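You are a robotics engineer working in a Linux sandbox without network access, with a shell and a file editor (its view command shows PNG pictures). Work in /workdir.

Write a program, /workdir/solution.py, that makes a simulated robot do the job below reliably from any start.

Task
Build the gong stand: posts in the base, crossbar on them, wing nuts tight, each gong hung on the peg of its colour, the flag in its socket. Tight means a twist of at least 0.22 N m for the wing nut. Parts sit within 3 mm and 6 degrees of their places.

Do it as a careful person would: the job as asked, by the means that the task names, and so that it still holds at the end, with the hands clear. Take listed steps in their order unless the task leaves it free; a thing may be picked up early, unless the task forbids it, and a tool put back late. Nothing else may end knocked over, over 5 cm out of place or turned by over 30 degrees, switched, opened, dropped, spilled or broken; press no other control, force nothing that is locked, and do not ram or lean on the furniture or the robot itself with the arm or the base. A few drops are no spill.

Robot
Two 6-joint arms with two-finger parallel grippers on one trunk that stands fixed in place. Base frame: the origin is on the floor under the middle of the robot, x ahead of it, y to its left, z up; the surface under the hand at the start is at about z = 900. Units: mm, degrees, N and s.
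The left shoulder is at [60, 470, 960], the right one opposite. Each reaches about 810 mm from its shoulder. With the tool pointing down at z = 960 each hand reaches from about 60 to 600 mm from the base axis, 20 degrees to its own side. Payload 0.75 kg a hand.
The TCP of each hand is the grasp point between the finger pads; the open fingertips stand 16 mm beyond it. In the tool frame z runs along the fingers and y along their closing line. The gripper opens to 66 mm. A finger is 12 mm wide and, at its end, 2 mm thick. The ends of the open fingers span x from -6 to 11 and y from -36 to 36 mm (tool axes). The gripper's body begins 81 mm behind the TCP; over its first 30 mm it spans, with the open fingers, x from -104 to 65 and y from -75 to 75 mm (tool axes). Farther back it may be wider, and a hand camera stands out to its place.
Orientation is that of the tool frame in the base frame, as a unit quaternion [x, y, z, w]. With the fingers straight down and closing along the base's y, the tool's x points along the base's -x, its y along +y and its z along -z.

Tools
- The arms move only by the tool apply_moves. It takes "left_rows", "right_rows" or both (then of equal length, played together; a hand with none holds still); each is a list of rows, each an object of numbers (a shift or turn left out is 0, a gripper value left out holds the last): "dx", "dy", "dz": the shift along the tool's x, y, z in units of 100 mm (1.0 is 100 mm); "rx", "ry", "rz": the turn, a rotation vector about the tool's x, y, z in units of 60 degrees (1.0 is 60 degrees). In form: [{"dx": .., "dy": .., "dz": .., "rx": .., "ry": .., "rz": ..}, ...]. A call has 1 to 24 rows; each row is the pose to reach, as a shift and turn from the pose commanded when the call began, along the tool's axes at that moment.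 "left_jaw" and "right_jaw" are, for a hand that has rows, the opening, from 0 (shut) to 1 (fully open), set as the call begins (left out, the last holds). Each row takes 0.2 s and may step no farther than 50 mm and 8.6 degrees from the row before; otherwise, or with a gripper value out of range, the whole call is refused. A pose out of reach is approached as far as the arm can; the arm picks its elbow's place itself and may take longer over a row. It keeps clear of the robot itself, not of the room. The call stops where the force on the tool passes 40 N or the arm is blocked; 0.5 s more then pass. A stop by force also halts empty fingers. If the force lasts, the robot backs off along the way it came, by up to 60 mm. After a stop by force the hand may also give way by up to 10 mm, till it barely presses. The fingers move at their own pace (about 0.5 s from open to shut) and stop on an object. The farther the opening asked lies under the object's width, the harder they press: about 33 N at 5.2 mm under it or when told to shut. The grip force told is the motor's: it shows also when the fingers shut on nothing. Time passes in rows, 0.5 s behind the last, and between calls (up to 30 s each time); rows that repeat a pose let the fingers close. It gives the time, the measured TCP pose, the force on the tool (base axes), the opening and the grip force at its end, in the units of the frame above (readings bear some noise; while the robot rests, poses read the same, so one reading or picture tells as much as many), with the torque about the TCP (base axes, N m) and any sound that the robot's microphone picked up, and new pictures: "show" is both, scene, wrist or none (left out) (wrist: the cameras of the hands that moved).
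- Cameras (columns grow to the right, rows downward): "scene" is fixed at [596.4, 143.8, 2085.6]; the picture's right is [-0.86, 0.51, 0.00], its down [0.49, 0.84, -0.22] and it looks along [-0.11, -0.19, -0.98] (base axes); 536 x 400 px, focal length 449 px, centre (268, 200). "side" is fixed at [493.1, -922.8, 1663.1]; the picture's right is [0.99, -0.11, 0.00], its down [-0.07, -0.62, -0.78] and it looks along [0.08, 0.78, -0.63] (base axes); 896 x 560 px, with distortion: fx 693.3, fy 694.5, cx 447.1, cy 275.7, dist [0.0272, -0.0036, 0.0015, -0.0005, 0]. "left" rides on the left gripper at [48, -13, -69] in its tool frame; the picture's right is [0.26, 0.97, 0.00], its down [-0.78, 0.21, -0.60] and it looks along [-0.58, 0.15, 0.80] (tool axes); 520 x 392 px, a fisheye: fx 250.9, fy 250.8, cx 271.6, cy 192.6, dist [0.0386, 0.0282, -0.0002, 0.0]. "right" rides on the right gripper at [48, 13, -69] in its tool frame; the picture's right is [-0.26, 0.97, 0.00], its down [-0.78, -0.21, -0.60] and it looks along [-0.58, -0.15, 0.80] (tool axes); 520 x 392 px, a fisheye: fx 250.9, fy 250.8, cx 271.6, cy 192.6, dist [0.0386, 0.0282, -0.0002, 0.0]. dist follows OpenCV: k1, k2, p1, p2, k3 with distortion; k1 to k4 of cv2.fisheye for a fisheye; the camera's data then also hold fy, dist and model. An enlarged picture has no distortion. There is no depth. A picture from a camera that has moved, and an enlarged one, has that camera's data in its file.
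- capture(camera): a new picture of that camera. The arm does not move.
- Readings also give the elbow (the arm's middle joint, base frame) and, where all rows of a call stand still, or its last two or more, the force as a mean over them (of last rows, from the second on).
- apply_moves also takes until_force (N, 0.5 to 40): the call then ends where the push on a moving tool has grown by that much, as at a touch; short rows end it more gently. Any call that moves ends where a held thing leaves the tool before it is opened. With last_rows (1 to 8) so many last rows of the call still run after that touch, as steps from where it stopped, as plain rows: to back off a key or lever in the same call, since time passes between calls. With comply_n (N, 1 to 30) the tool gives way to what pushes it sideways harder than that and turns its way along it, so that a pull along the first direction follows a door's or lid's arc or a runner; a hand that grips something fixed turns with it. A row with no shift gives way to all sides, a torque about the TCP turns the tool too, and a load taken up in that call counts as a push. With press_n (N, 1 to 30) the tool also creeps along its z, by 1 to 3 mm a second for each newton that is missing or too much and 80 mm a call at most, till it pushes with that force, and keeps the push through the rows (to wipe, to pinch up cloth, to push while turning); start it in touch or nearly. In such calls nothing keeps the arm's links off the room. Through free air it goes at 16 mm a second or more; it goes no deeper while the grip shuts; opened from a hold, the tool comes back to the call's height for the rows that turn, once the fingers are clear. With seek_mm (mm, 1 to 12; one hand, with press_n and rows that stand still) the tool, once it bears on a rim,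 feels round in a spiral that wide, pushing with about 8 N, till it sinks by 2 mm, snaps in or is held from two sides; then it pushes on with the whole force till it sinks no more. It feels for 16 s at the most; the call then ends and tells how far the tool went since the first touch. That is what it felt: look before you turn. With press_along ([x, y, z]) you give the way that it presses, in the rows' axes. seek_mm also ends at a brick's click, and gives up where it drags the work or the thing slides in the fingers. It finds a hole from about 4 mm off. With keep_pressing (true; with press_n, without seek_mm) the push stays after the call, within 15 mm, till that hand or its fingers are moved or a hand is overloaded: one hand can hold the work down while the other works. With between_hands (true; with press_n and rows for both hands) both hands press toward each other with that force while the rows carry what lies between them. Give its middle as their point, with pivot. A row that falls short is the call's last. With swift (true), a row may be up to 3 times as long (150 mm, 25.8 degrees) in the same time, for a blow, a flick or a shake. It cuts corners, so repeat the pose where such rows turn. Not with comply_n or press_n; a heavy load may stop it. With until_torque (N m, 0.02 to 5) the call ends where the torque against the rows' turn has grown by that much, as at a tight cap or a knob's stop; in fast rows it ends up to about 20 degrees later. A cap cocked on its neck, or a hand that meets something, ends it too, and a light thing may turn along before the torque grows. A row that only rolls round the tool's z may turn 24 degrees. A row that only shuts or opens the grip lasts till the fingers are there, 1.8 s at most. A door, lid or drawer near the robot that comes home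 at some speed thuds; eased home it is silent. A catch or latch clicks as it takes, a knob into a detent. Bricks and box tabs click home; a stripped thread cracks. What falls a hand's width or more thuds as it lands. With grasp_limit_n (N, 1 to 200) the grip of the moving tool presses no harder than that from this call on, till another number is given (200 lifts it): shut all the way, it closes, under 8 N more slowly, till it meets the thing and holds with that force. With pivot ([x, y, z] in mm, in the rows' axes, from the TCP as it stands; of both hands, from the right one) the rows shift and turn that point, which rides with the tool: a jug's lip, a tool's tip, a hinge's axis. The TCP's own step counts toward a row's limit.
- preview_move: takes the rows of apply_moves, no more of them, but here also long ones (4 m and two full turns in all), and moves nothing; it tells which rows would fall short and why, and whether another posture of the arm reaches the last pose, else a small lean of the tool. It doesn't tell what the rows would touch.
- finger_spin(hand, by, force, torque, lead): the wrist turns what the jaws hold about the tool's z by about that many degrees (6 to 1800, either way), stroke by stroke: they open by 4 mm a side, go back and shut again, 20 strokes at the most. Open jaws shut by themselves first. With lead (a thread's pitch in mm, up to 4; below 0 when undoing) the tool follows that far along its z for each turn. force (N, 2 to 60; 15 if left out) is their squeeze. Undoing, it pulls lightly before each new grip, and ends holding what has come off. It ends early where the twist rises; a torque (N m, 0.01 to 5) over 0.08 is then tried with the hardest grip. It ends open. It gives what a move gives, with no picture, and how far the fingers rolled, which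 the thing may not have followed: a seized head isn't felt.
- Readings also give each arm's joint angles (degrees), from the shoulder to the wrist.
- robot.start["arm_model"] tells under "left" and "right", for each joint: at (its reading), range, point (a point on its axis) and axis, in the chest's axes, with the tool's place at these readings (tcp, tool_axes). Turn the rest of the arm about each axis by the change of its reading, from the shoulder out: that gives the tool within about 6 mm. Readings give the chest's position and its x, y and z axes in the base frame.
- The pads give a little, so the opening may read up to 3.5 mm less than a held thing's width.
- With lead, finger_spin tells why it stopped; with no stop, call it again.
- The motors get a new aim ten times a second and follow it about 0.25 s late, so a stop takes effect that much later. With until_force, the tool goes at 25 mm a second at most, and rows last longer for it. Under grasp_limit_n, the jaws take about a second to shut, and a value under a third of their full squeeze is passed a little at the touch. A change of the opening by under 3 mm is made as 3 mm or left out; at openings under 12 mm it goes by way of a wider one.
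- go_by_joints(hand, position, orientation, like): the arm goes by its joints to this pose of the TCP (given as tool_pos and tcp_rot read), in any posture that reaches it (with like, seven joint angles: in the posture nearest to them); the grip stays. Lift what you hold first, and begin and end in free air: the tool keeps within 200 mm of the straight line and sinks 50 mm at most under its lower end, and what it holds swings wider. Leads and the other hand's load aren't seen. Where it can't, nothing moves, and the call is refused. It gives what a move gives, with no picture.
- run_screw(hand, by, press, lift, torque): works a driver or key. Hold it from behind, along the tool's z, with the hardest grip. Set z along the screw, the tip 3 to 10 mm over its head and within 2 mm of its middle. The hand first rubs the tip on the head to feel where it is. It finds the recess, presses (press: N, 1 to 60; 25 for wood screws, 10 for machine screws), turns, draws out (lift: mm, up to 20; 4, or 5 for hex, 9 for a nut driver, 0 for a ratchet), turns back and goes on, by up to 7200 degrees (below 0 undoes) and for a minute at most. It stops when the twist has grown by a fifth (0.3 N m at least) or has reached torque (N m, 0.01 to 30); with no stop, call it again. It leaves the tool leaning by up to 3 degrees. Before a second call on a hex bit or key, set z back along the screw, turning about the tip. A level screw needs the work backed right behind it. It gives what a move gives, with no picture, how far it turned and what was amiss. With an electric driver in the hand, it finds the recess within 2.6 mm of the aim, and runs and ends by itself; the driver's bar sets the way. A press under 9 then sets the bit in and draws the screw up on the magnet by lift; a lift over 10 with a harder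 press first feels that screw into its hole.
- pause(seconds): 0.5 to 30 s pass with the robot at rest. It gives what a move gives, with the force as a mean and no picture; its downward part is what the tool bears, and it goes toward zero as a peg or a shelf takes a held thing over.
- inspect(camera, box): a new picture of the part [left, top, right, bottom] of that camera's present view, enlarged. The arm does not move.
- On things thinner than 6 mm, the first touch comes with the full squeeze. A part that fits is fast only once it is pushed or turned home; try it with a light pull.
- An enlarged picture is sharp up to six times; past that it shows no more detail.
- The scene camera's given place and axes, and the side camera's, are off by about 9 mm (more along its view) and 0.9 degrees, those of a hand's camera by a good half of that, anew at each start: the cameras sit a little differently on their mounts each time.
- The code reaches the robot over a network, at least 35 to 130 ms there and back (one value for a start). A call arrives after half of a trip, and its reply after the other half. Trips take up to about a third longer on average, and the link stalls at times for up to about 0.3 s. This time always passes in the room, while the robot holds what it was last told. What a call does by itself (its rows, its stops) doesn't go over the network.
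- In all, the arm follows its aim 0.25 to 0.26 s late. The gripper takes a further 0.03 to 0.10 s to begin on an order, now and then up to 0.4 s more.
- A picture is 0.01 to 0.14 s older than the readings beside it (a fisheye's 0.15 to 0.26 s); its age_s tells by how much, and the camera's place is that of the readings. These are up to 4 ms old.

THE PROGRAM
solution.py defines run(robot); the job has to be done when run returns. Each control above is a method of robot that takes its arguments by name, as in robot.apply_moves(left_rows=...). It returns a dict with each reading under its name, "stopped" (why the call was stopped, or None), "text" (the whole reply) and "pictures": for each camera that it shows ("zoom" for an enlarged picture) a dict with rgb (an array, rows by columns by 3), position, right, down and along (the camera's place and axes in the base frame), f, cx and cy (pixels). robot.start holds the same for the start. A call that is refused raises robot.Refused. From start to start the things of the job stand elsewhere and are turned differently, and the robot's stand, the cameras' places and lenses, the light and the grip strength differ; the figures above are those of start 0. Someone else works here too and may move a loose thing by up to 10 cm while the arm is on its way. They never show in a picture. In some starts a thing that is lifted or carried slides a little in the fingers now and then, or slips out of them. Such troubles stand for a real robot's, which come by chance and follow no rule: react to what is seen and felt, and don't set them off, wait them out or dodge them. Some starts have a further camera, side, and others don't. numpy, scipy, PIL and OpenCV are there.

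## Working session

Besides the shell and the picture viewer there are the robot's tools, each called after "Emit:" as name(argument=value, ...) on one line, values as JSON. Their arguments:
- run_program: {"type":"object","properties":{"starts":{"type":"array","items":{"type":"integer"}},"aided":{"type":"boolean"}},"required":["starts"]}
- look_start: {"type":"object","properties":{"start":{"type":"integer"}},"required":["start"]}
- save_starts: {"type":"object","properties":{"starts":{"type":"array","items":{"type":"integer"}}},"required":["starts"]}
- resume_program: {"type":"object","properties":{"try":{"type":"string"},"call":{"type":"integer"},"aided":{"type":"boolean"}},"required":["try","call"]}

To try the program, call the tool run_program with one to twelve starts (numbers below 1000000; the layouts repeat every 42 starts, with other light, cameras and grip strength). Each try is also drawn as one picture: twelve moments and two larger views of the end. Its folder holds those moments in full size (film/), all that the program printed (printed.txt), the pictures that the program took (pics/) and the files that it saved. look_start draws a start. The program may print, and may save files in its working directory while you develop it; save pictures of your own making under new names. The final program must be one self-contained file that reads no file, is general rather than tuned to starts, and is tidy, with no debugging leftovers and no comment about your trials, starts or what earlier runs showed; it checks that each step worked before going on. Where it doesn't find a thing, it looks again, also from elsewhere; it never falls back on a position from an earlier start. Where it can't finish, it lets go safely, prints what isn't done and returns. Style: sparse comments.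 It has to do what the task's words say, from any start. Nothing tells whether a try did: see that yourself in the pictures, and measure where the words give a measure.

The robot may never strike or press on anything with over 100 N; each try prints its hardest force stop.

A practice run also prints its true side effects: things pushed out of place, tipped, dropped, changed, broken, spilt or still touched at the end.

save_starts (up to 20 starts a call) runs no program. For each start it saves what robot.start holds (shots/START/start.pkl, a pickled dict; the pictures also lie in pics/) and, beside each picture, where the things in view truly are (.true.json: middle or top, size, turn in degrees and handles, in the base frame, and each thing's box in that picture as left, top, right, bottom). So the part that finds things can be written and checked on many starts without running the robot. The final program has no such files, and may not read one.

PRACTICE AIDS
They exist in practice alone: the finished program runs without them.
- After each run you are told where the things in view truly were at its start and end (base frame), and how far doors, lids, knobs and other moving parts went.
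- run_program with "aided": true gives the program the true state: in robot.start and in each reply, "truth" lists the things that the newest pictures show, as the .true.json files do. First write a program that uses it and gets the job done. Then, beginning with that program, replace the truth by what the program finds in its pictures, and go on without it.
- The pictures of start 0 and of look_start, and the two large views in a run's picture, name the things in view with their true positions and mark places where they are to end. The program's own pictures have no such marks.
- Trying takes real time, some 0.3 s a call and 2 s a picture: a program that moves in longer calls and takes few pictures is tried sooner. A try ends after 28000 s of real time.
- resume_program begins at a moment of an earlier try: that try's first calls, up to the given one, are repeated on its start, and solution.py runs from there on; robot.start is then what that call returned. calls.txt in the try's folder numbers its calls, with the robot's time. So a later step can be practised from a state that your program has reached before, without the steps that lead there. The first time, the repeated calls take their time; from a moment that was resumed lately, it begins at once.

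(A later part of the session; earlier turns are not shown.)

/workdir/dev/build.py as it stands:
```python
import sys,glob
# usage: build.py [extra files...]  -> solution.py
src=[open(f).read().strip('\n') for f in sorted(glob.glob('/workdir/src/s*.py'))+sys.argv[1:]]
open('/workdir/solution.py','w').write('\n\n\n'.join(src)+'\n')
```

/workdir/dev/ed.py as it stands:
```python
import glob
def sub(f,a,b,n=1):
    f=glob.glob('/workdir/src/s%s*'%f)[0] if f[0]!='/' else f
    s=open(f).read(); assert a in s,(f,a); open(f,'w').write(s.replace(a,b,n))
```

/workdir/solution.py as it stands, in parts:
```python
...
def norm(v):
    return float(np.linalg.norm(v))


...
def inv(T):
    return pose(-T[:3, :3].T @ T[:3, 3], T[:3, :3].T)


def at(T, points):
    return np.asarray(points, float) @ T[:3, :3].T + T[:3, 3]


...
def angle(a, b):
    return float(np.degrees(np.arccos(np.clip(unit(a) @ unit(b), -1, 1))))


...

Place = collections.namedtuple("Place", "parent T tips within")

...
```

```bash
cd /workdir; cat src/s70_join*; cat src/s80_job*
```

```text
# ---------------------------------------------------------------- putting a held thing into its seat

def headroom(thing):
    return 15 + thing.kind.size / 15


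class Seat:
    """The place of a held thing. It goes in against the way out, and at the entry each tip meets its target's rim."""

    def __init__(self, hold, goal, out, entry, tips, parent, sinks=0.0, within=4.0):
        self.arm, self.thing, self.world = hold.arm, hold.arm.held, hold.arm.world
        self.goal, self.way, self.entry = goal, goal()[:3, :3].T @ out, entry
        self.targets, self.tips = list(tips), np.array(list(tips.values()), float)
        self.eyes, self.posture, self.tried = [], hold.q, []
        self.thing.place = Place(parent, inv(parent.W) @ shifted(goal(), -sinks * Z), self.tips, within)

    @property
    def out(self):
        return self.goal()[:3, :3] @ self.way

    @property
    def mouths(self):
        return at(self.goal(), self.tips) + self.entry * self.out

    def tool(self, height, aside=0.0):
        return shifted(self.goal(), height * self.out + aside) @ inv(self.thing.W) @ self.arm.W

    def misses(self):
        return at(self.thing.W, self.tips) - at(self.goal(), self.tips)

    def height(self):
        return (self.misses() @ self.out).max()

    def doubts(self):
        return [self.world.beliefs.doubt(self.thing, target, mouth, self.out)
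                for target, mouth in zip(self.targets, self.mouths)]

    def watch(self):
        """Brings the other hand's camera to a side from which it adds the most."""
        arm, helper = self.arm, self.world.other(self.arm)
        mouth = min(self.mouths, key=lambda p: norm(p - helper.stand[:3, 3]))
        blind = max(self.doubts(), key=COST)[1] if self.tried else unit(arm.camera.W[:3, 3] - mouth)
        later = [self.tool(self.entry), self.tool(0), backed(self.tool(0), 50)]
        keep_off = [b for W in later for b in arm.boxes(arm.nearest(W, arm.q), arm.width + PLAY)]
        keep_off += placed_boxes(self.thing.kind.boxes, self.goal())

        def cost_of(ways, _):
            stale = sum(np.maximum(ways @ way - .9, 0) for way in self.tried)
            return 8 * (ways @ blind) ** 2 + 12 * (ways @ self.out - .3) ** 2 + 40 * stale

        self.eyes = [arm.name] + ["scene"] * (len(self.tips) > 1)
        try:
            go(helper, vantage(helper, mouth + box_points(*3 * [(-12, 0, 12)]), (150, 340), cost_of, keep_off))
            self.eyes.append(helper.name)
            self.tried.append(unit(helper.camera.W[:3, 3] - mouth))
        except NoWay:
            park(helper)
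            self.eyes = [arm.name, "scene"]

    def look(self, size=24):
        world = self.world
        for target, mouth, tip in zip(self.targets, self.mouths, self.tips):
            points = np.r_[mouth + box_points(*3 * [(-size, size)]), [at(self.thing.W, tip)]]
            things = [world.bar] * (world.bar.mounted and target in world.posts) + [target, self.thing]
            seen = [world.look(eye, things, points, 3)[-2:] for eye in self.eyes]
            for thing, verdicts in zip((target, self.thing), zip(*seen)):
                if False in verdicts and True not in verdicts and not world.sight(thing, self.eyes):
                    raise Slipped(self.arm) if thing is self.arm.held else Lost(thing)

    def hover(self, height, within=.5):
        low = self.entry + 2 - (self.misses() @ self.out).min()
        if height > self.entry and low > 4:
            self.arm.line(shifted(self.arm.W, (low + 2) * self.out), 6, touching=True)
        self.steady(self.tool(height), within, loose=self.out)

    def steady(self, W, within, **how):
        self.arm.line(W, 8)
        self.arm.settle(W, within, at(inv(self.arm.W) @ self.thing.W, self.tips.mean(0)), **how)

    def feel_round(self, height, radius):
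        side = frame(self.out, (1, 1, 1))[:, 0]
        ring = [self.tool(height, radius * rot(self.out, a) @ side) for a in range(0, 361, 45)]
        self.arm.play(self.arm.path_through(ring + 2 * [self.tool(height)]), touching=True)

    def touched(self):
        self.world.jostle()
        self.thing.loosen((.3, .05, .3, .5, 1, .5), self.arm.W @ pose((4.5, 0, 10)))
        self.look()

    def enter(self, depth=9):
        """Lines up at the rim by sight and goes in; where it bears on the rim, it feels round."""
        arm = self.arm
        go(arm, arm.nearest(self.tool(self.entry + headroom(self.thing)), self.posture))
        check_held(arm)
        self.watch()
        self.look()
        self.hover(self.entry + 6, 1.5)
        self.look()
        for attempt in range(6):
            if attempt == 3 or attempt < 2 and max(self.doubts(), key=COST)[0] > 1.1:
                self.hover(self.entry + 6, 1.5)
                self.watch()
                self.look()
            self.hover(self.entry + 2.5)
            arm.line(self.tool(self.entry - depth), 5, touching=True)
            if attempt:
                self.feel_round(self.entry - depth, 1 + attempt * .7)
            self.touched()
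            if self.height() < self.entry - 3.5:
                return
        self.hover(self.entry + headroom(self.thing), 3)
        raise Trouble("the %s doesn't go in" % self.thing.name)

    def push_home(self):
        for attempt in range(3):
            for height in (0, -3, -7, -12):
                if self.height() > .6 or not height:
                    self.arm.line(self.tool(height), 6, touching=True)
            if attempt:
                self.feel_round(-8, 2 * attempt)
            self.touched()
            if self.height() < 2:
                self.arm.ease()
                return
        self.arm.line(self.tool(self.entry + 15), 6, touching=True)
        raise Trouble("the %s sticks" % self.thing.name)

    def probe(self):
        """Makes sure by feel that the seat bears the thing."""
        self.arm.line(self.tool(-7), 5, touching=True)
        if self.height() < -3.5:
            self.arm.line(self.tool(self.entry + 20), 6, touching=True)
            self.world.base.loosen((5, 5, 0, 0, 0, 1))
            self.arm.tool.loosen((3, 3, 3, .5, .5, .5))
            raise Lost(self.targets[0])
        self.arm.ease()

    def release(self, sigmas):
        """Lets go, and checks that the thing stays in its place."""
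        thing = self.thing
        let_go(self.arm)
        thing.attach(thing.place.parent)
        self.world.jostle()
        thing.loosen(sigmas, thing.W @ pose(self.tips.mean(0)))
        self.look(45)
        thing.mounted = thing.in_place()
        if not thing.mounted:
            raise Lost(thing)


def fetch(world, thing, target, places, entry, suits=lambda W: 0, **how):
    """Takes a thing up for one of its upright places on the target; gives the seat."""
    goals = [target.W @ place for place in places]
    hold = bring(world, thing, goals, (entry + headroom(thing)) * Z, 35 * Z, suits)
    place = next(place for place, goal in zip(places, goals) if goal is hold.W)
    return Seat(hold, lambda: target.W @ place, Z, entry, {target: 0 * Z}, target, **how)


def set_post(world, post, x):
    seat = fetch(world, post, world.base, turned((x, 0, 8), 90), 26)
    seat.enter()
    seat.push_home()
    seat.release((.5, .5, 1, 1, 1, 1))


def lay_bar(world):
    def goal():
        a, b = (at(post.W, SHOULDER * Z) for post in world.posts)
        across = np.cross(Z, b - a)
        return pose((a + b) / 2, frame(np.cross(b - a, across), across))

    hold = bring(world, world.bar, [goal()], (26 + headroom(world.bar)) * Z, 30 * Z)
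    seat = Seat(hold, goal, Z, 26, {post: (x, 0, 0) for post, x in zip(world.posts, (-SPAN, SPAN))}, world.base)
    seat.enter()
    seat.push_home()
    seat.release((.5, .5, 1, 1, 1, 1))


def start_nut(world, nut, post):
    seat = fetch(world, nut, post, turned(132 * Z, 15), 6, sinks=3, within=5.5)
    seat.enter(8)
    seat.probe()
    seat.release((.3, .3, 1, 1, 1, 3))


def hang_gong(world, colour):
    """Threads a gong on its peg; one that hangs there off its mark is only gripped and set right."""
    bar, gong, hole = world.bar, world.gongs[colour], GONG_WIDTH[colour] + 16
    places, out, hangs = turned((world.pegs[colour], -25, 7 - hole), 180), -bar.W[:3, 1], gong.parent is bar
    hold = (pick_anyhow(world, gong, 2 * Z, PLAY) or pick_anyhow(world, gong, 2 * Z, PLAY / 2) if hangs else
            bring(world, gong, [bar.W @ place for place in places], (12 + headroom(gong)) * out, 35 * Z))
    if not hold:
        raise Trouble("no hand gets at the %s" % gong.name)
    place = min(places, key=lambda place: angle((bar.W @ place)[:3, 1], hold.W[:3, 1]))
    seat = Seat(hold, lambda: bar.W @ place, out, 12, {bar: hole * Z}, bar, sinks=3.2, within=(4, 2.4, 4))
    if hangs:
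        seat.watch()
        seat.look()
        hold.arm.line(seat.tool(0), 5, touching=True)
        seat.touched()
    else:
        seat.enter(12)
    # It is let go just short of bearing on the peg, so that the arm has no load to spring from.
    seat.steady(seat.tool(-.6, -2.3 * Z), .9, tries=4)
    seat.release((.5, 2, .5, 3, 3, 5))


def set_flag(world):
    bar = world.bar
    seat = fetch(world, world.flag, bar, turned(14 * Z, 30), 13.5, lambda W: 60 * (angle(W[:3, 0], bar.W[:3, 0]) > 10))
    seat.enter()
    seat.push_home()
    seat.release((.5, .5, 1, 2, 2, 3))
# ---------------------------------------------------------------- finding things again

def clear_view(world):
    for arm in world.arms:
        if not arm.held:
            park(arm)


def aim_camera(world, points, distances, cost_of):
    """Turns the camera of the nearest empty hand that can do so on the points; gives its name, or None."""
    for arm in sorted(world.arms, key=lambda arm: norm(points[0] - arm.stand[:3, 3])):
        try:
            if not arm.held:
                go(arm, vantage(arm, points, distances, cost_of))
                return arm.name
        except NoWay:
            continue
    return None


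def second_look(world, thing):
    """Whether a hand's camera finds a thing, looking across the way in which its place is least sure."""
    blind = world.beliefs.doubt(thing, world.base, thing.centre)[1]
    flat = thing.W[:3, 1] * (thing in world.gongs.values())
    camera = aim_camera(world, at(thing.W, thing.kind.points[::7]), (170, 300), lambda ways, _: (
        4 * (ways @ blind) ** 2 + 5 * (ways[:, 2] - .5) ** 2 + 9 * np.maximum(norm(flat) / 2 - np.abs(ways @ flat), 0)))
    if thing.kind.rolls and thing.parent:
        world.spin(thing, camera or "scene")
    return world.sight(thing, [camera or "scene"])


def surveys(world, last):
    """Views of the bench from above, then by the hands' cameras, beginning where a thing was last."""
    yield Survey(world)
    spots = box_points((340, 500), (-380, -130, 130, 380), [world.table])
    if last is not None:
        spots = np.r_[[np.r_[last[:2], world.table]], spots[np.linalg.norm(spots - last, axis=1).argsort()]]
    for spot in spots:
        camera = aim_camera(world, spot + box_points((-40, 0, 40), (-40, 0, 40), [5]), (260, 400),
                            lambda ways, _: -10 * ways[:, 2])
        if camera:
            yield Survey(world, camera)


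def hunt(world, thing, clue):
    """Looks at a spot from two more sides, and believes the thing there if one pose of it fits all the pictures."""
    kind, spot, clues, side = thing.kind, clue.spot, [clue], 0 * Z
    for _ in range(2):
        camera = aim_camera(world, spot + box_points((-20, 0, 20), (-20, 0, 20), (0, 12)),
                            np.add((160, 240), kind.size / 2),
                            lambda ways, _: 8 * (ways[:, 2] - .6) ** 2 + 6 * np.abs(ways @ side))
        view = camera and world.picture(camera, spot[None], kind.size / 2 + 35)
        if not view or view.dist is not None:
            return False
        clues.append(Clue(view, kind, spot, world.screens(camera)))
        side = unit((view.T[:3, 3] - spot) * (1, 1, 0))
    quality, W = best_pose(clues, world.table)
    alike = [V for V in W @ np.array(turned(0 * Z, 90)) if kind.apart(at(V, kind.points), W) < .5]
    W = max(alike, key=lambda V: V[2, 1])
    twins = [other for other in world.things if other.found and other.kind is kind]
    if quality < .4 or any(kind.apart(twin.centre[None], W) < 3 for twin in twins):
        return False
    thing.put(W, (1.5, 1.5, 1.5, 3, 3, 3), world.cameras[camera], pose(at(W, kind.centre)))
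    thing.attach(None)
    thing.found = True
    return world.observe(view, camera, thing) is not False


def sightings(world, thing, last):
    """Tries one likely place for a thing after another; yields whether it seems to be there."""
    tried = []
    for survey in surveys(world, last):
        if last is None or thing.kind.size > 150:
            yield survey.find(thing, last)
            continue
        for clue in survey.clues(thing, last, tried)[:4 if survey.camera == "scene" else 2]:
            tried.append(clue.spot)
            yield hunt(world, thing, clue)


def locate(world, thing, last=None):
    """Finds a thing on the bench; one that can be gripped is then looked at from close by."""
    before, fixture = thing.W, thing.found and not thing.grips
    thing.found = fixture
    for seen in sightings(world, thing, last):
        if seen and (not thing.grips
                     or second_look(world, thing) and (world.lay(thing) or second_look(world, thing))):
            world.clutter = [b for b in world.clutter if thing.kind.cloud.gaps(thing.W, [b])[0] > 0]
            thing.studied, thing.mounted = True, False
            return
        thing.put(before, (5, 5, .5, .5, .5, 3))
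        thing.found = fixture
    raise Trouble("the %s is nowhere to be seen" % thing.name)


def is_at(world, thing, parent, T):
    """Whether a thing is in its seat or its holder, which may have been moved."""
    carrier, before = world.base if parent.rides_on(world.base) else parent, thing.W
    stood_there = thing.parent is parent
    if not stood_there:
        thing.put(parent.W @ T, (1, 1, 2, 3, 3, 8), parent)
    thing.found = True
    if world.sight(carrier, ["scene"]) and second_look(world, thing):
        return True
    if stood_there:
        locate(world, carrier, carrier.centre)
        if second_look(world, thing):
            return True
        before = thing.W
    thing.put(before, 6 * [1])
    thing.found = False
    return False


def is_pinned(world, thing):
    """Whether what has been built since keeps a thing from leaving its seat."""
    if thing in world.posts:
        return world.bar.mounted
    return any(nut.mounted for nut in world.nuts) if thing is world.bar else thing in world.threaded


def refind(world, thing):
    """Looks for a thing that has gone astray: in its seat and its holder, then on the bench."""
    pinned = is_pinned(world, thing)
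    haunts = [haunt[:2] for haunt in (thing.place, not pinned and thing.home) if haunt]
    haunts.sort(key=lambda haunt: norm(at(haunt[0].W @ haunt[1], thing.kind.centre) - thing.centre))
    clear_view(world)
    if not any(is_at(world, thing, *haunt) for haunt in haunts):
        if pinned:
            thing.put(thing.place.parent.W @ thing.place.T, 6 * [1], thing.place.parent)
            thing.found = True
        else:
            locate(world, thing, thing.centre)
    thing.mounted = pinned or bool(thing.place) and thing.in_place()
    if thing.mounted:
        thing.attach(thing.place.parent)


# ---------------------------------------------------------------- the job

Step = collections.namedtuple("Step", "name thing do tightens", defaults=(False,))
TRIES = 9


def fill_holders(world, survey):
    """Believes the posts, the flag and the gongs into their holders, as the pictures show them."""
    holder, things = world.post_holder, (*world.posts, world.flag)
    layouts = [[pose(R=rot(Z, a)) @ pose((x, 0, 5)) for x in (-50, 0, 50)] for a in (0, 180)]
    view = world.picture("scene", at(holder.W, box_points((-90, 90), (-20, 20), (0, 140))))
    fits = [Fit(view, [(thing.kind.shape, holder.W @ T) for thing, T in zip(things, layout)],
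                np.diag([2, 2, 2, .5, .5, .5]), holder.centre, world.screens("scene")) for layout in layouts]
    for thing, T in zip(things, layouts[int(fits[1].quality > fits[0].quality)]):
        thing.put(holder.W @ T, (.5, .5, .3, 1.5, 1.5, 3), holder)
        thing.found, thing.home = True, (holder, T)
    holder = world.gong_holder
    plates = [at(holder.W @ T, box_points((-9, 9), (-2, 2), (15, 55))) for T in GONG_SLOTS]
    for gong, T in zip(map(world.gongs.get, survey.match_colours(plates)), GONG_SLOTS):
        gong.put(holder.W @ T, (.5, .3, .2, 1, .3, .7), holder)
        gong.found, gong.home = True, (holder, T)


def get_ready(world):
    def find(thing):
        if not survey.find(thing):
            locate(world, thing)

    world.clutter = [box((200, 1200), (-900, 900), (world.table, world.table + 160))]
    for arm in world.arms:
        arm.go_by_joints(arm.q - (0, 3, 0, 0, 0, 0))
    clear_view(world)
    survey = Survey(world)
    world.rim = survey.outline()
    for thing in (world.base, world.gong_holder, world.post_holder):
        find(thing)
    fill_holders(world, survey)
    find(world.bar)
    collars = [at(world.bar.W, box_points((x - 4, x + 4), (-18, -11), (10, 13))) for x in PEGS]
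    world.pegs = dict(zip(survey.match_colours(collars), PEGS))
    world.clutter = survey.clutter()
    for arm, holder in zip(world.arms, sorted((world.gong_holder, world.post_holder), key=lambda h: -h.centre[1])):
        front, saved = world.base.centre - 40 * X, world.beliefs.saved()
        middle = (front + holder.centre) / 2
        for _ in range(3):
            world.beliefs.restore(saved)
            for each in world.arms:
                each.take_readings(each.reply)
            if calibrate(arm, [front, middle, front, middle, middle, holder.centre]):
                break
        park(arm)
    for nut in world.nuts:
        find(nut)
    world.first, world.clutter = survey, survey.clutter()
    world.rim = np.r_[survey.outline(), [(1, 0, -world.base.centre[0] - 35)]]


def stages_of(world):
    """The steps of the job; within a stage their order is free."""
    do = functools.partial
    pairs = list(zip(sorted(world.nuts, key=lambda nut: -nut.centre[1]), world.posts))
    return [[Step("a post in the base", post, do(set_post, world, post, x))
             for post, x in zip(world.posts, (-SPAN, SPAN))],
            [Step("the crossbar on the posts", world.bar, do(lay_bar, world))],
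            [Step("a wing nut on its stud", nut, do(start_nut, world, nut, post)) for nut, post in pairs],
            [Step("a wing nut tight", nut, do(tighten, world, nut, post), True) for nut, post in pairs],
            [Step("the %s on its peg" % gong.name, gong, do(hang_gong, world, colour))
             for colour, gong in sorted(world.gongs.items(), key=lambda item: item[1].centre[0])],
            [Step("the flag in its socket", world.flag, do(set_flag, world))]]


def undone(world, steps):
    return [step for step in steps
            if not (step.thing.found and step.thing.mounted) or step.tightens and step.thing not in world.tight]


def attempt(world, step, trouble, afresh):
    """Puts right what went wrong last, then does the step."""
    for arm in world.arms:
        if arm.held and (afresh or arm.held is not step.thing or isinstance(trouble, Slipped) and trouble.arm is arm):
            shed(arm)
    if isinstance(trouble, Lost):
        refind(world, trouble.thing)
    if not step.thing.found:
        refind(world, step.thing)
    if undone(world, [step]) and step.thing.mounted == step.tightens:
        step.do()


def look_over(world):
    """Checks that what was hung and stuck on the stand is still there."""
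    for half in (-1, 1):
        things = [thing for thing in (*world.gongs.values(), world.flag)
                  if (half * at(inv(world.bar.W), thing.W[:3, 3])[0] > -half * 5)]
        points = np.vstack([at(thing.W, thing.kind.points[::15]) for thing in things])
        front = unit(.4 * Z - world.bar.W[:3, 1])
        camera = aim_camera(world, points, (200, 330), lambda ways, _: -10 * ways @ front)
        for thing in things:
            thing.loosen((1, 1, 1, 2, 2, 3), thing.W @ pose(thing.place.tips[0]))
        for thing, seen in zip(things, world.look(camera or "scene", [world.bar] + things)[1:]):
            thing.found = bool(seen) and thing.in_place()


def build(world, stages):
    failures, trouble, checks = collections.defaultdict(list), None, 0
    while True:
        steps = next(filter(None, (undone(world, stage) for stage in stages)), None)
        if steps:
            step = min(steps, key=lambda step: len(failures[step]) // 3)
            if len(failures[step]) >= TRIES:
                raise failures[step][-1]
            try:
                trouble = attempt(world, step, trouble, len(failures[step]) % 3 == 0)
            except Exception as why:
                trouble = why
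                failures[step].append(why)
        elif checks < 2:
            look_over(world)
            checks += 1 if any(undone(world, stage) for stage in stages) else 2
        else:
            return


def withdraw(world):
    for arm, _ in itertools.product(world.arms, range(2)):
        try:
            if arm.held:
                shed(arm)
            park(arm)
        except Exception as trouble:
            print("The %s hand can't withdraw yet: %s." % (arm.name, trouble))


def run(robot):
    world, stages = World(robot), None
    try:
        get_ready(world)
        stages = stages_of(world)
        build(world, stages)
    except Exception as trouble:
        print("Gave up: %s." % trouble)
    withdraw(world)
    left = [step.name for stage in stages or stages_of(world) for step in undone(world, stage)]
    print("Not done: %s." % ", ".join(left) if left else "The gong stand is built.")
```

```bash
cd /workdir/dev; grep -n "\.place\b" ../src/*.py | grep -v "^../src/s70\|^../src/s80"; grep -n "def angle" -A4 ../src/s00_geom.py; cat m3.py; cat offs.py; cat k2.py | head -60
```

```text
../src/s45_kinds.py:124:        self.home, self.place, self.grips, self.fumbled = None, None, kind.grips, 0
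../src/s45_kinds.py:138:        parent, T, tips, within = self.place
../src/s60_handle.py:332:    if arm.width > 2 and not (thing.place and thing.in_place()):
110:def angle(a, b):
111-    return float(np.degrees(np.arccos(np.clip(unit(a) @ unit(b), -1, 1))))
112-
113-
114-def frame(z, y):
_steady=Seat.steady; MIS=dict(zip(COLOURS,DR.permutation([4.8,5.8,3.2,-3.4,0,0])))
def steady(s,W,within,**how):
    if 'tries' in how:
        h=MIS.pop(s.thing.name.split()[0],0)
        if h: log('MISPLACE',h); s.arm.line(s.tool(h),5); W=s.tool(h,-Z*(1.0 if h>4 else 2.3))
    _steady(s,W,within,**how)
    if 'tries' in how: log('steady',(s.misses()[0]@s.world.bar.W[:3,:3]).round(1),s.arm.wrench[:3])
Seat.steady=steady
_inp=Thing.in_place
def in_place(s):
    r=_inp(s); parent,T,tips,_=s.place
    if 'gong' in s.name: log('inplace',s.name,r,(at(inv(parent.W)@s.W,tips)-at(T,tips))[0].round(1),sys._getframe(1).f_code.co_name)
    return r
Thing.in_place=in_place
_run=run
@guarded
def run(robot):
    _run(robot); summary()
import numpy as np,sys
# run: base(x,y,yaw) bar(x,y,yaw) gongs w,y,o,r,g,b (x,y,z) flag(x,y,z,yaw)
D={38:((481,-33,94),(468,-34,-86),[(449,67,1003),(453,20,1005),(456,-23,1007),(458,-63,1009),(461,-101,1011),(464,-138,1012)]),
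39:((424,-21,-87),(411,-21,-88),[(394,80,1003),(397,33,1005),(399,-9,1007),(399,-49,1009),(402,-87,1011),(405,-124,1012)]),
40:((443,-72,-93),(430,-72,-93),[(424,31,1003),(422,-16,1005),(419,-59,1007),(415,-99,1009),(414,-137,1011),(413,-174,1012)]),
41:((491,-23,-96),(477,-22,-96),[(476,81,1003),(471,34,1005),(467,-9,1007),(463,-48,1009),(459,-86,1011),(455,-123,1012)]),
72:((472,42,-88),(460,42,-88),[(445,143,1003),(446,96,1005),(447,53,1007),(449,13,1009),(450,-25,1011),(451,-62,1012)]),
75:((476,-65,-74),(463,-69,-74),[(423,26,1003),(432,-21,1006),(449,-60,1007),(459,-99,1009),(471,-135,1011),(481,-171,1012)]),
76:((454,-95,-71),(441,-100,-71),[(397,-7,1003),(412,-51,1005),(427,-92,1007),(439,-130,1009),(453,-166,1011),(464,-201,1012)]),
77:((475,-56,-77),(462,-59,-77),[(428,38,1003),(437,-8,1005),(448,-50,1007),(457,-89,1009),(466,-126,1011),(475,-162,1012)]),
288:((493,-42,-80),(480,-44,-80),[(451,54,1003),(460,8,1005),(467,-34,1007),(475,-74,1009),(479,-111,1011),(486,-148,1012)]),
79:((418,-142,-75),(406,-146,-76),[(369,-50,1003),(380,-96,1005),(391,-137,1007),(402,-176,1009),(410,-213,1011),(420,-248,1012)]),
151:((452,-83,-77),(439,-87,-78),[(406,10,1003),(414,-36,1005),(425,-78,1007),(434,-116,1009),(442,-154,1011),(449,-190,1012)]),
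171:((495,-33,-84),(482,-34,-83),[(458,66,1003),(463,19,1005),(468,-23,1007),(473,-63,1009),(478,-100,1011),(482,-137,1012)]),
180:((443,14,-89),(430,15,-89),[(417,116,1003),(418,69,1005),(418,26,1007),(419,-14,1009),(420,-52,1011),(421,-89,1012)]),
187:((471,-86,-69),(458,-92,-69),[(411,0,1003),(427,-45,1005),(442,-85,1007),(458,-122,1009),(472,-157,1011),(484,-192,1012)]),
191:((502,22,-97),(489,24,-97),[(490,126,1003),(484,80,1005),(479,37,1007),(474,-2,1009),(469,-40,1011),(464,-77,1012)]),
200:((492,-37,-79),(479,-38,-79),[(447,59,1003),(456,13,1005),(465,-29,1007),(473,-68,1009),(480,-106,1011),(487,-142,1012)])}
for s,(b,c,g) in D.items():
    a=np.radians(c[2]); R=np.array([[np.cos(a),np.sin(a)],[-np.sin(a),np.cos(a)]])
    p=(np.array(g)[:,:2]-c[:2])@R.T
    print(s,'bar',(R@(np.subtract(c[:2],b[:2]))+(0,13)).round(1),'along peg',(p[:,1]+12).round(1),'x',p[:,0].round())
# kinsim: whole job, then every gong is set right on its peg
exec(open('/workdir/dev/kinsim.py').read().split("if __name__")[0])
for s in sys.argv[1:]:
    w=world_of(int(s)); job(w,s); out=[]
    for c,g in w.gongs.items():
        g.T=shifted(g.T,np.array([0,-4.8,1.5])); g.mounted=g.in_place(); m=g.mounted
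        try: hang_gong(w,c); a=[a for a in w.arms if a.grip and norm(a.W[:3,3]-g.centre)<110]; out.append('%s:%s>%s %s'%(c[0],int(m),int(g.mounted),[(x.name[0],int(x.grip.cost)) for x in a]))
        except Trouble as t: out.append(str(t))
    print(*out,flush=True)
```

```bash
cd /workdir; diff -r src src_bak_053 && echo same
```

```text
same
```

```bash
cd /workdir/dev; export OMP_NUM_THREADS=1 OPENBLAS_NUM_THREADS=1 PYTHONPATH=.:$PYTHONPATH
python3 - <<'E'
from ed import sub
sub('45','Place = collections.namedtuple("Place", "parent T tips within")','Place = collections.namedtuple("Place", "parent T tips within askew", defaults=(4.0, 180.0))')
sub('45','''        parent, T, tips, within = self.place
        return np.linalg.norm((at(inv(parent.W) @ self.W, tips) - at(T, tips)) / within, axis=1).max() < 1''','''        parent, T, tips, within, askew = self.place
        now = inv(parent.W) @ self.W
        off = np.linalg.norm((at(now, tips) - at(T, tips)) / within, axis=1).max()
        return off < 1 and angle(now[:3, 1], T[:3, 1]) <= askew''')
sub('70','sinks=0.0, within=4.0):','sinks=0.0, **limits):')
sub('70','self.tips, within)\n','self.tips, **limits)\n')
sub('70','sinks=3.2, within=(4, 2.4, 4))','sinks=3.2, within=(4, 2.4, 4), askew=4.5)')
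sub('/workdir/dev/m3.py','parent,T,tips,_=s.place','parent,T,tips,*_=s.place')
sub('/workdir/dev/m3.py',"[0].round(1),sys._getframe","[0].round(1),round(angle((inv(parent.W)@s.W)[:3,1],T[:3,1]),1),sys._getframe")
E
python3 build.py; python3 lint.py; awk 'length>120' ../solution.py; timeout 550 python3 k2.py 3 2>&1 | tail -5
```

```text
unused []
undefined set()
lines 3041 long []
over120 0
624 # Rows of z, least and most x, inner and outer y of a finger
860 # Degrees that each joint gives way: per metre of lever to elbow, wrist and tool, per litre of load, and by friction
1487 # Gleams and threads drown the outline in a very close picture; few edges, or edges far off, may be chance.
1983 # Only the fingers stay dark through all the pictures.
2625 # It is let go just short of bearing on the peg, so that the arm has no load to spring from.
[(3027, 'print("The %s hand can\'t withdraw yet: %s." % (arm.name, trouble))'), (3037, 'print("Gave up: %s." % trouble)'), (3040, 'print("Not done: %s." % ", ".join(left) if left else "The gong stand is built.")')]
3 2h 5d 7h 9h 11h | cpu 63 move 760 base 24 10
w:0>1 [('l', 0)] y:0>1 [('l', 0)] o:0>1 [('r', 0)] r:0>1 [('r', 0)] g:0>1 [('r', 0)] b:0>1 [('r', 0)]
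```

```bash
cd /workdir; cp solution.py final_054.py; cp -r src src_bak_054; df -h /workdir | tail -1
```

```text
/dev/vda        252G   48G   34G  59% /
```

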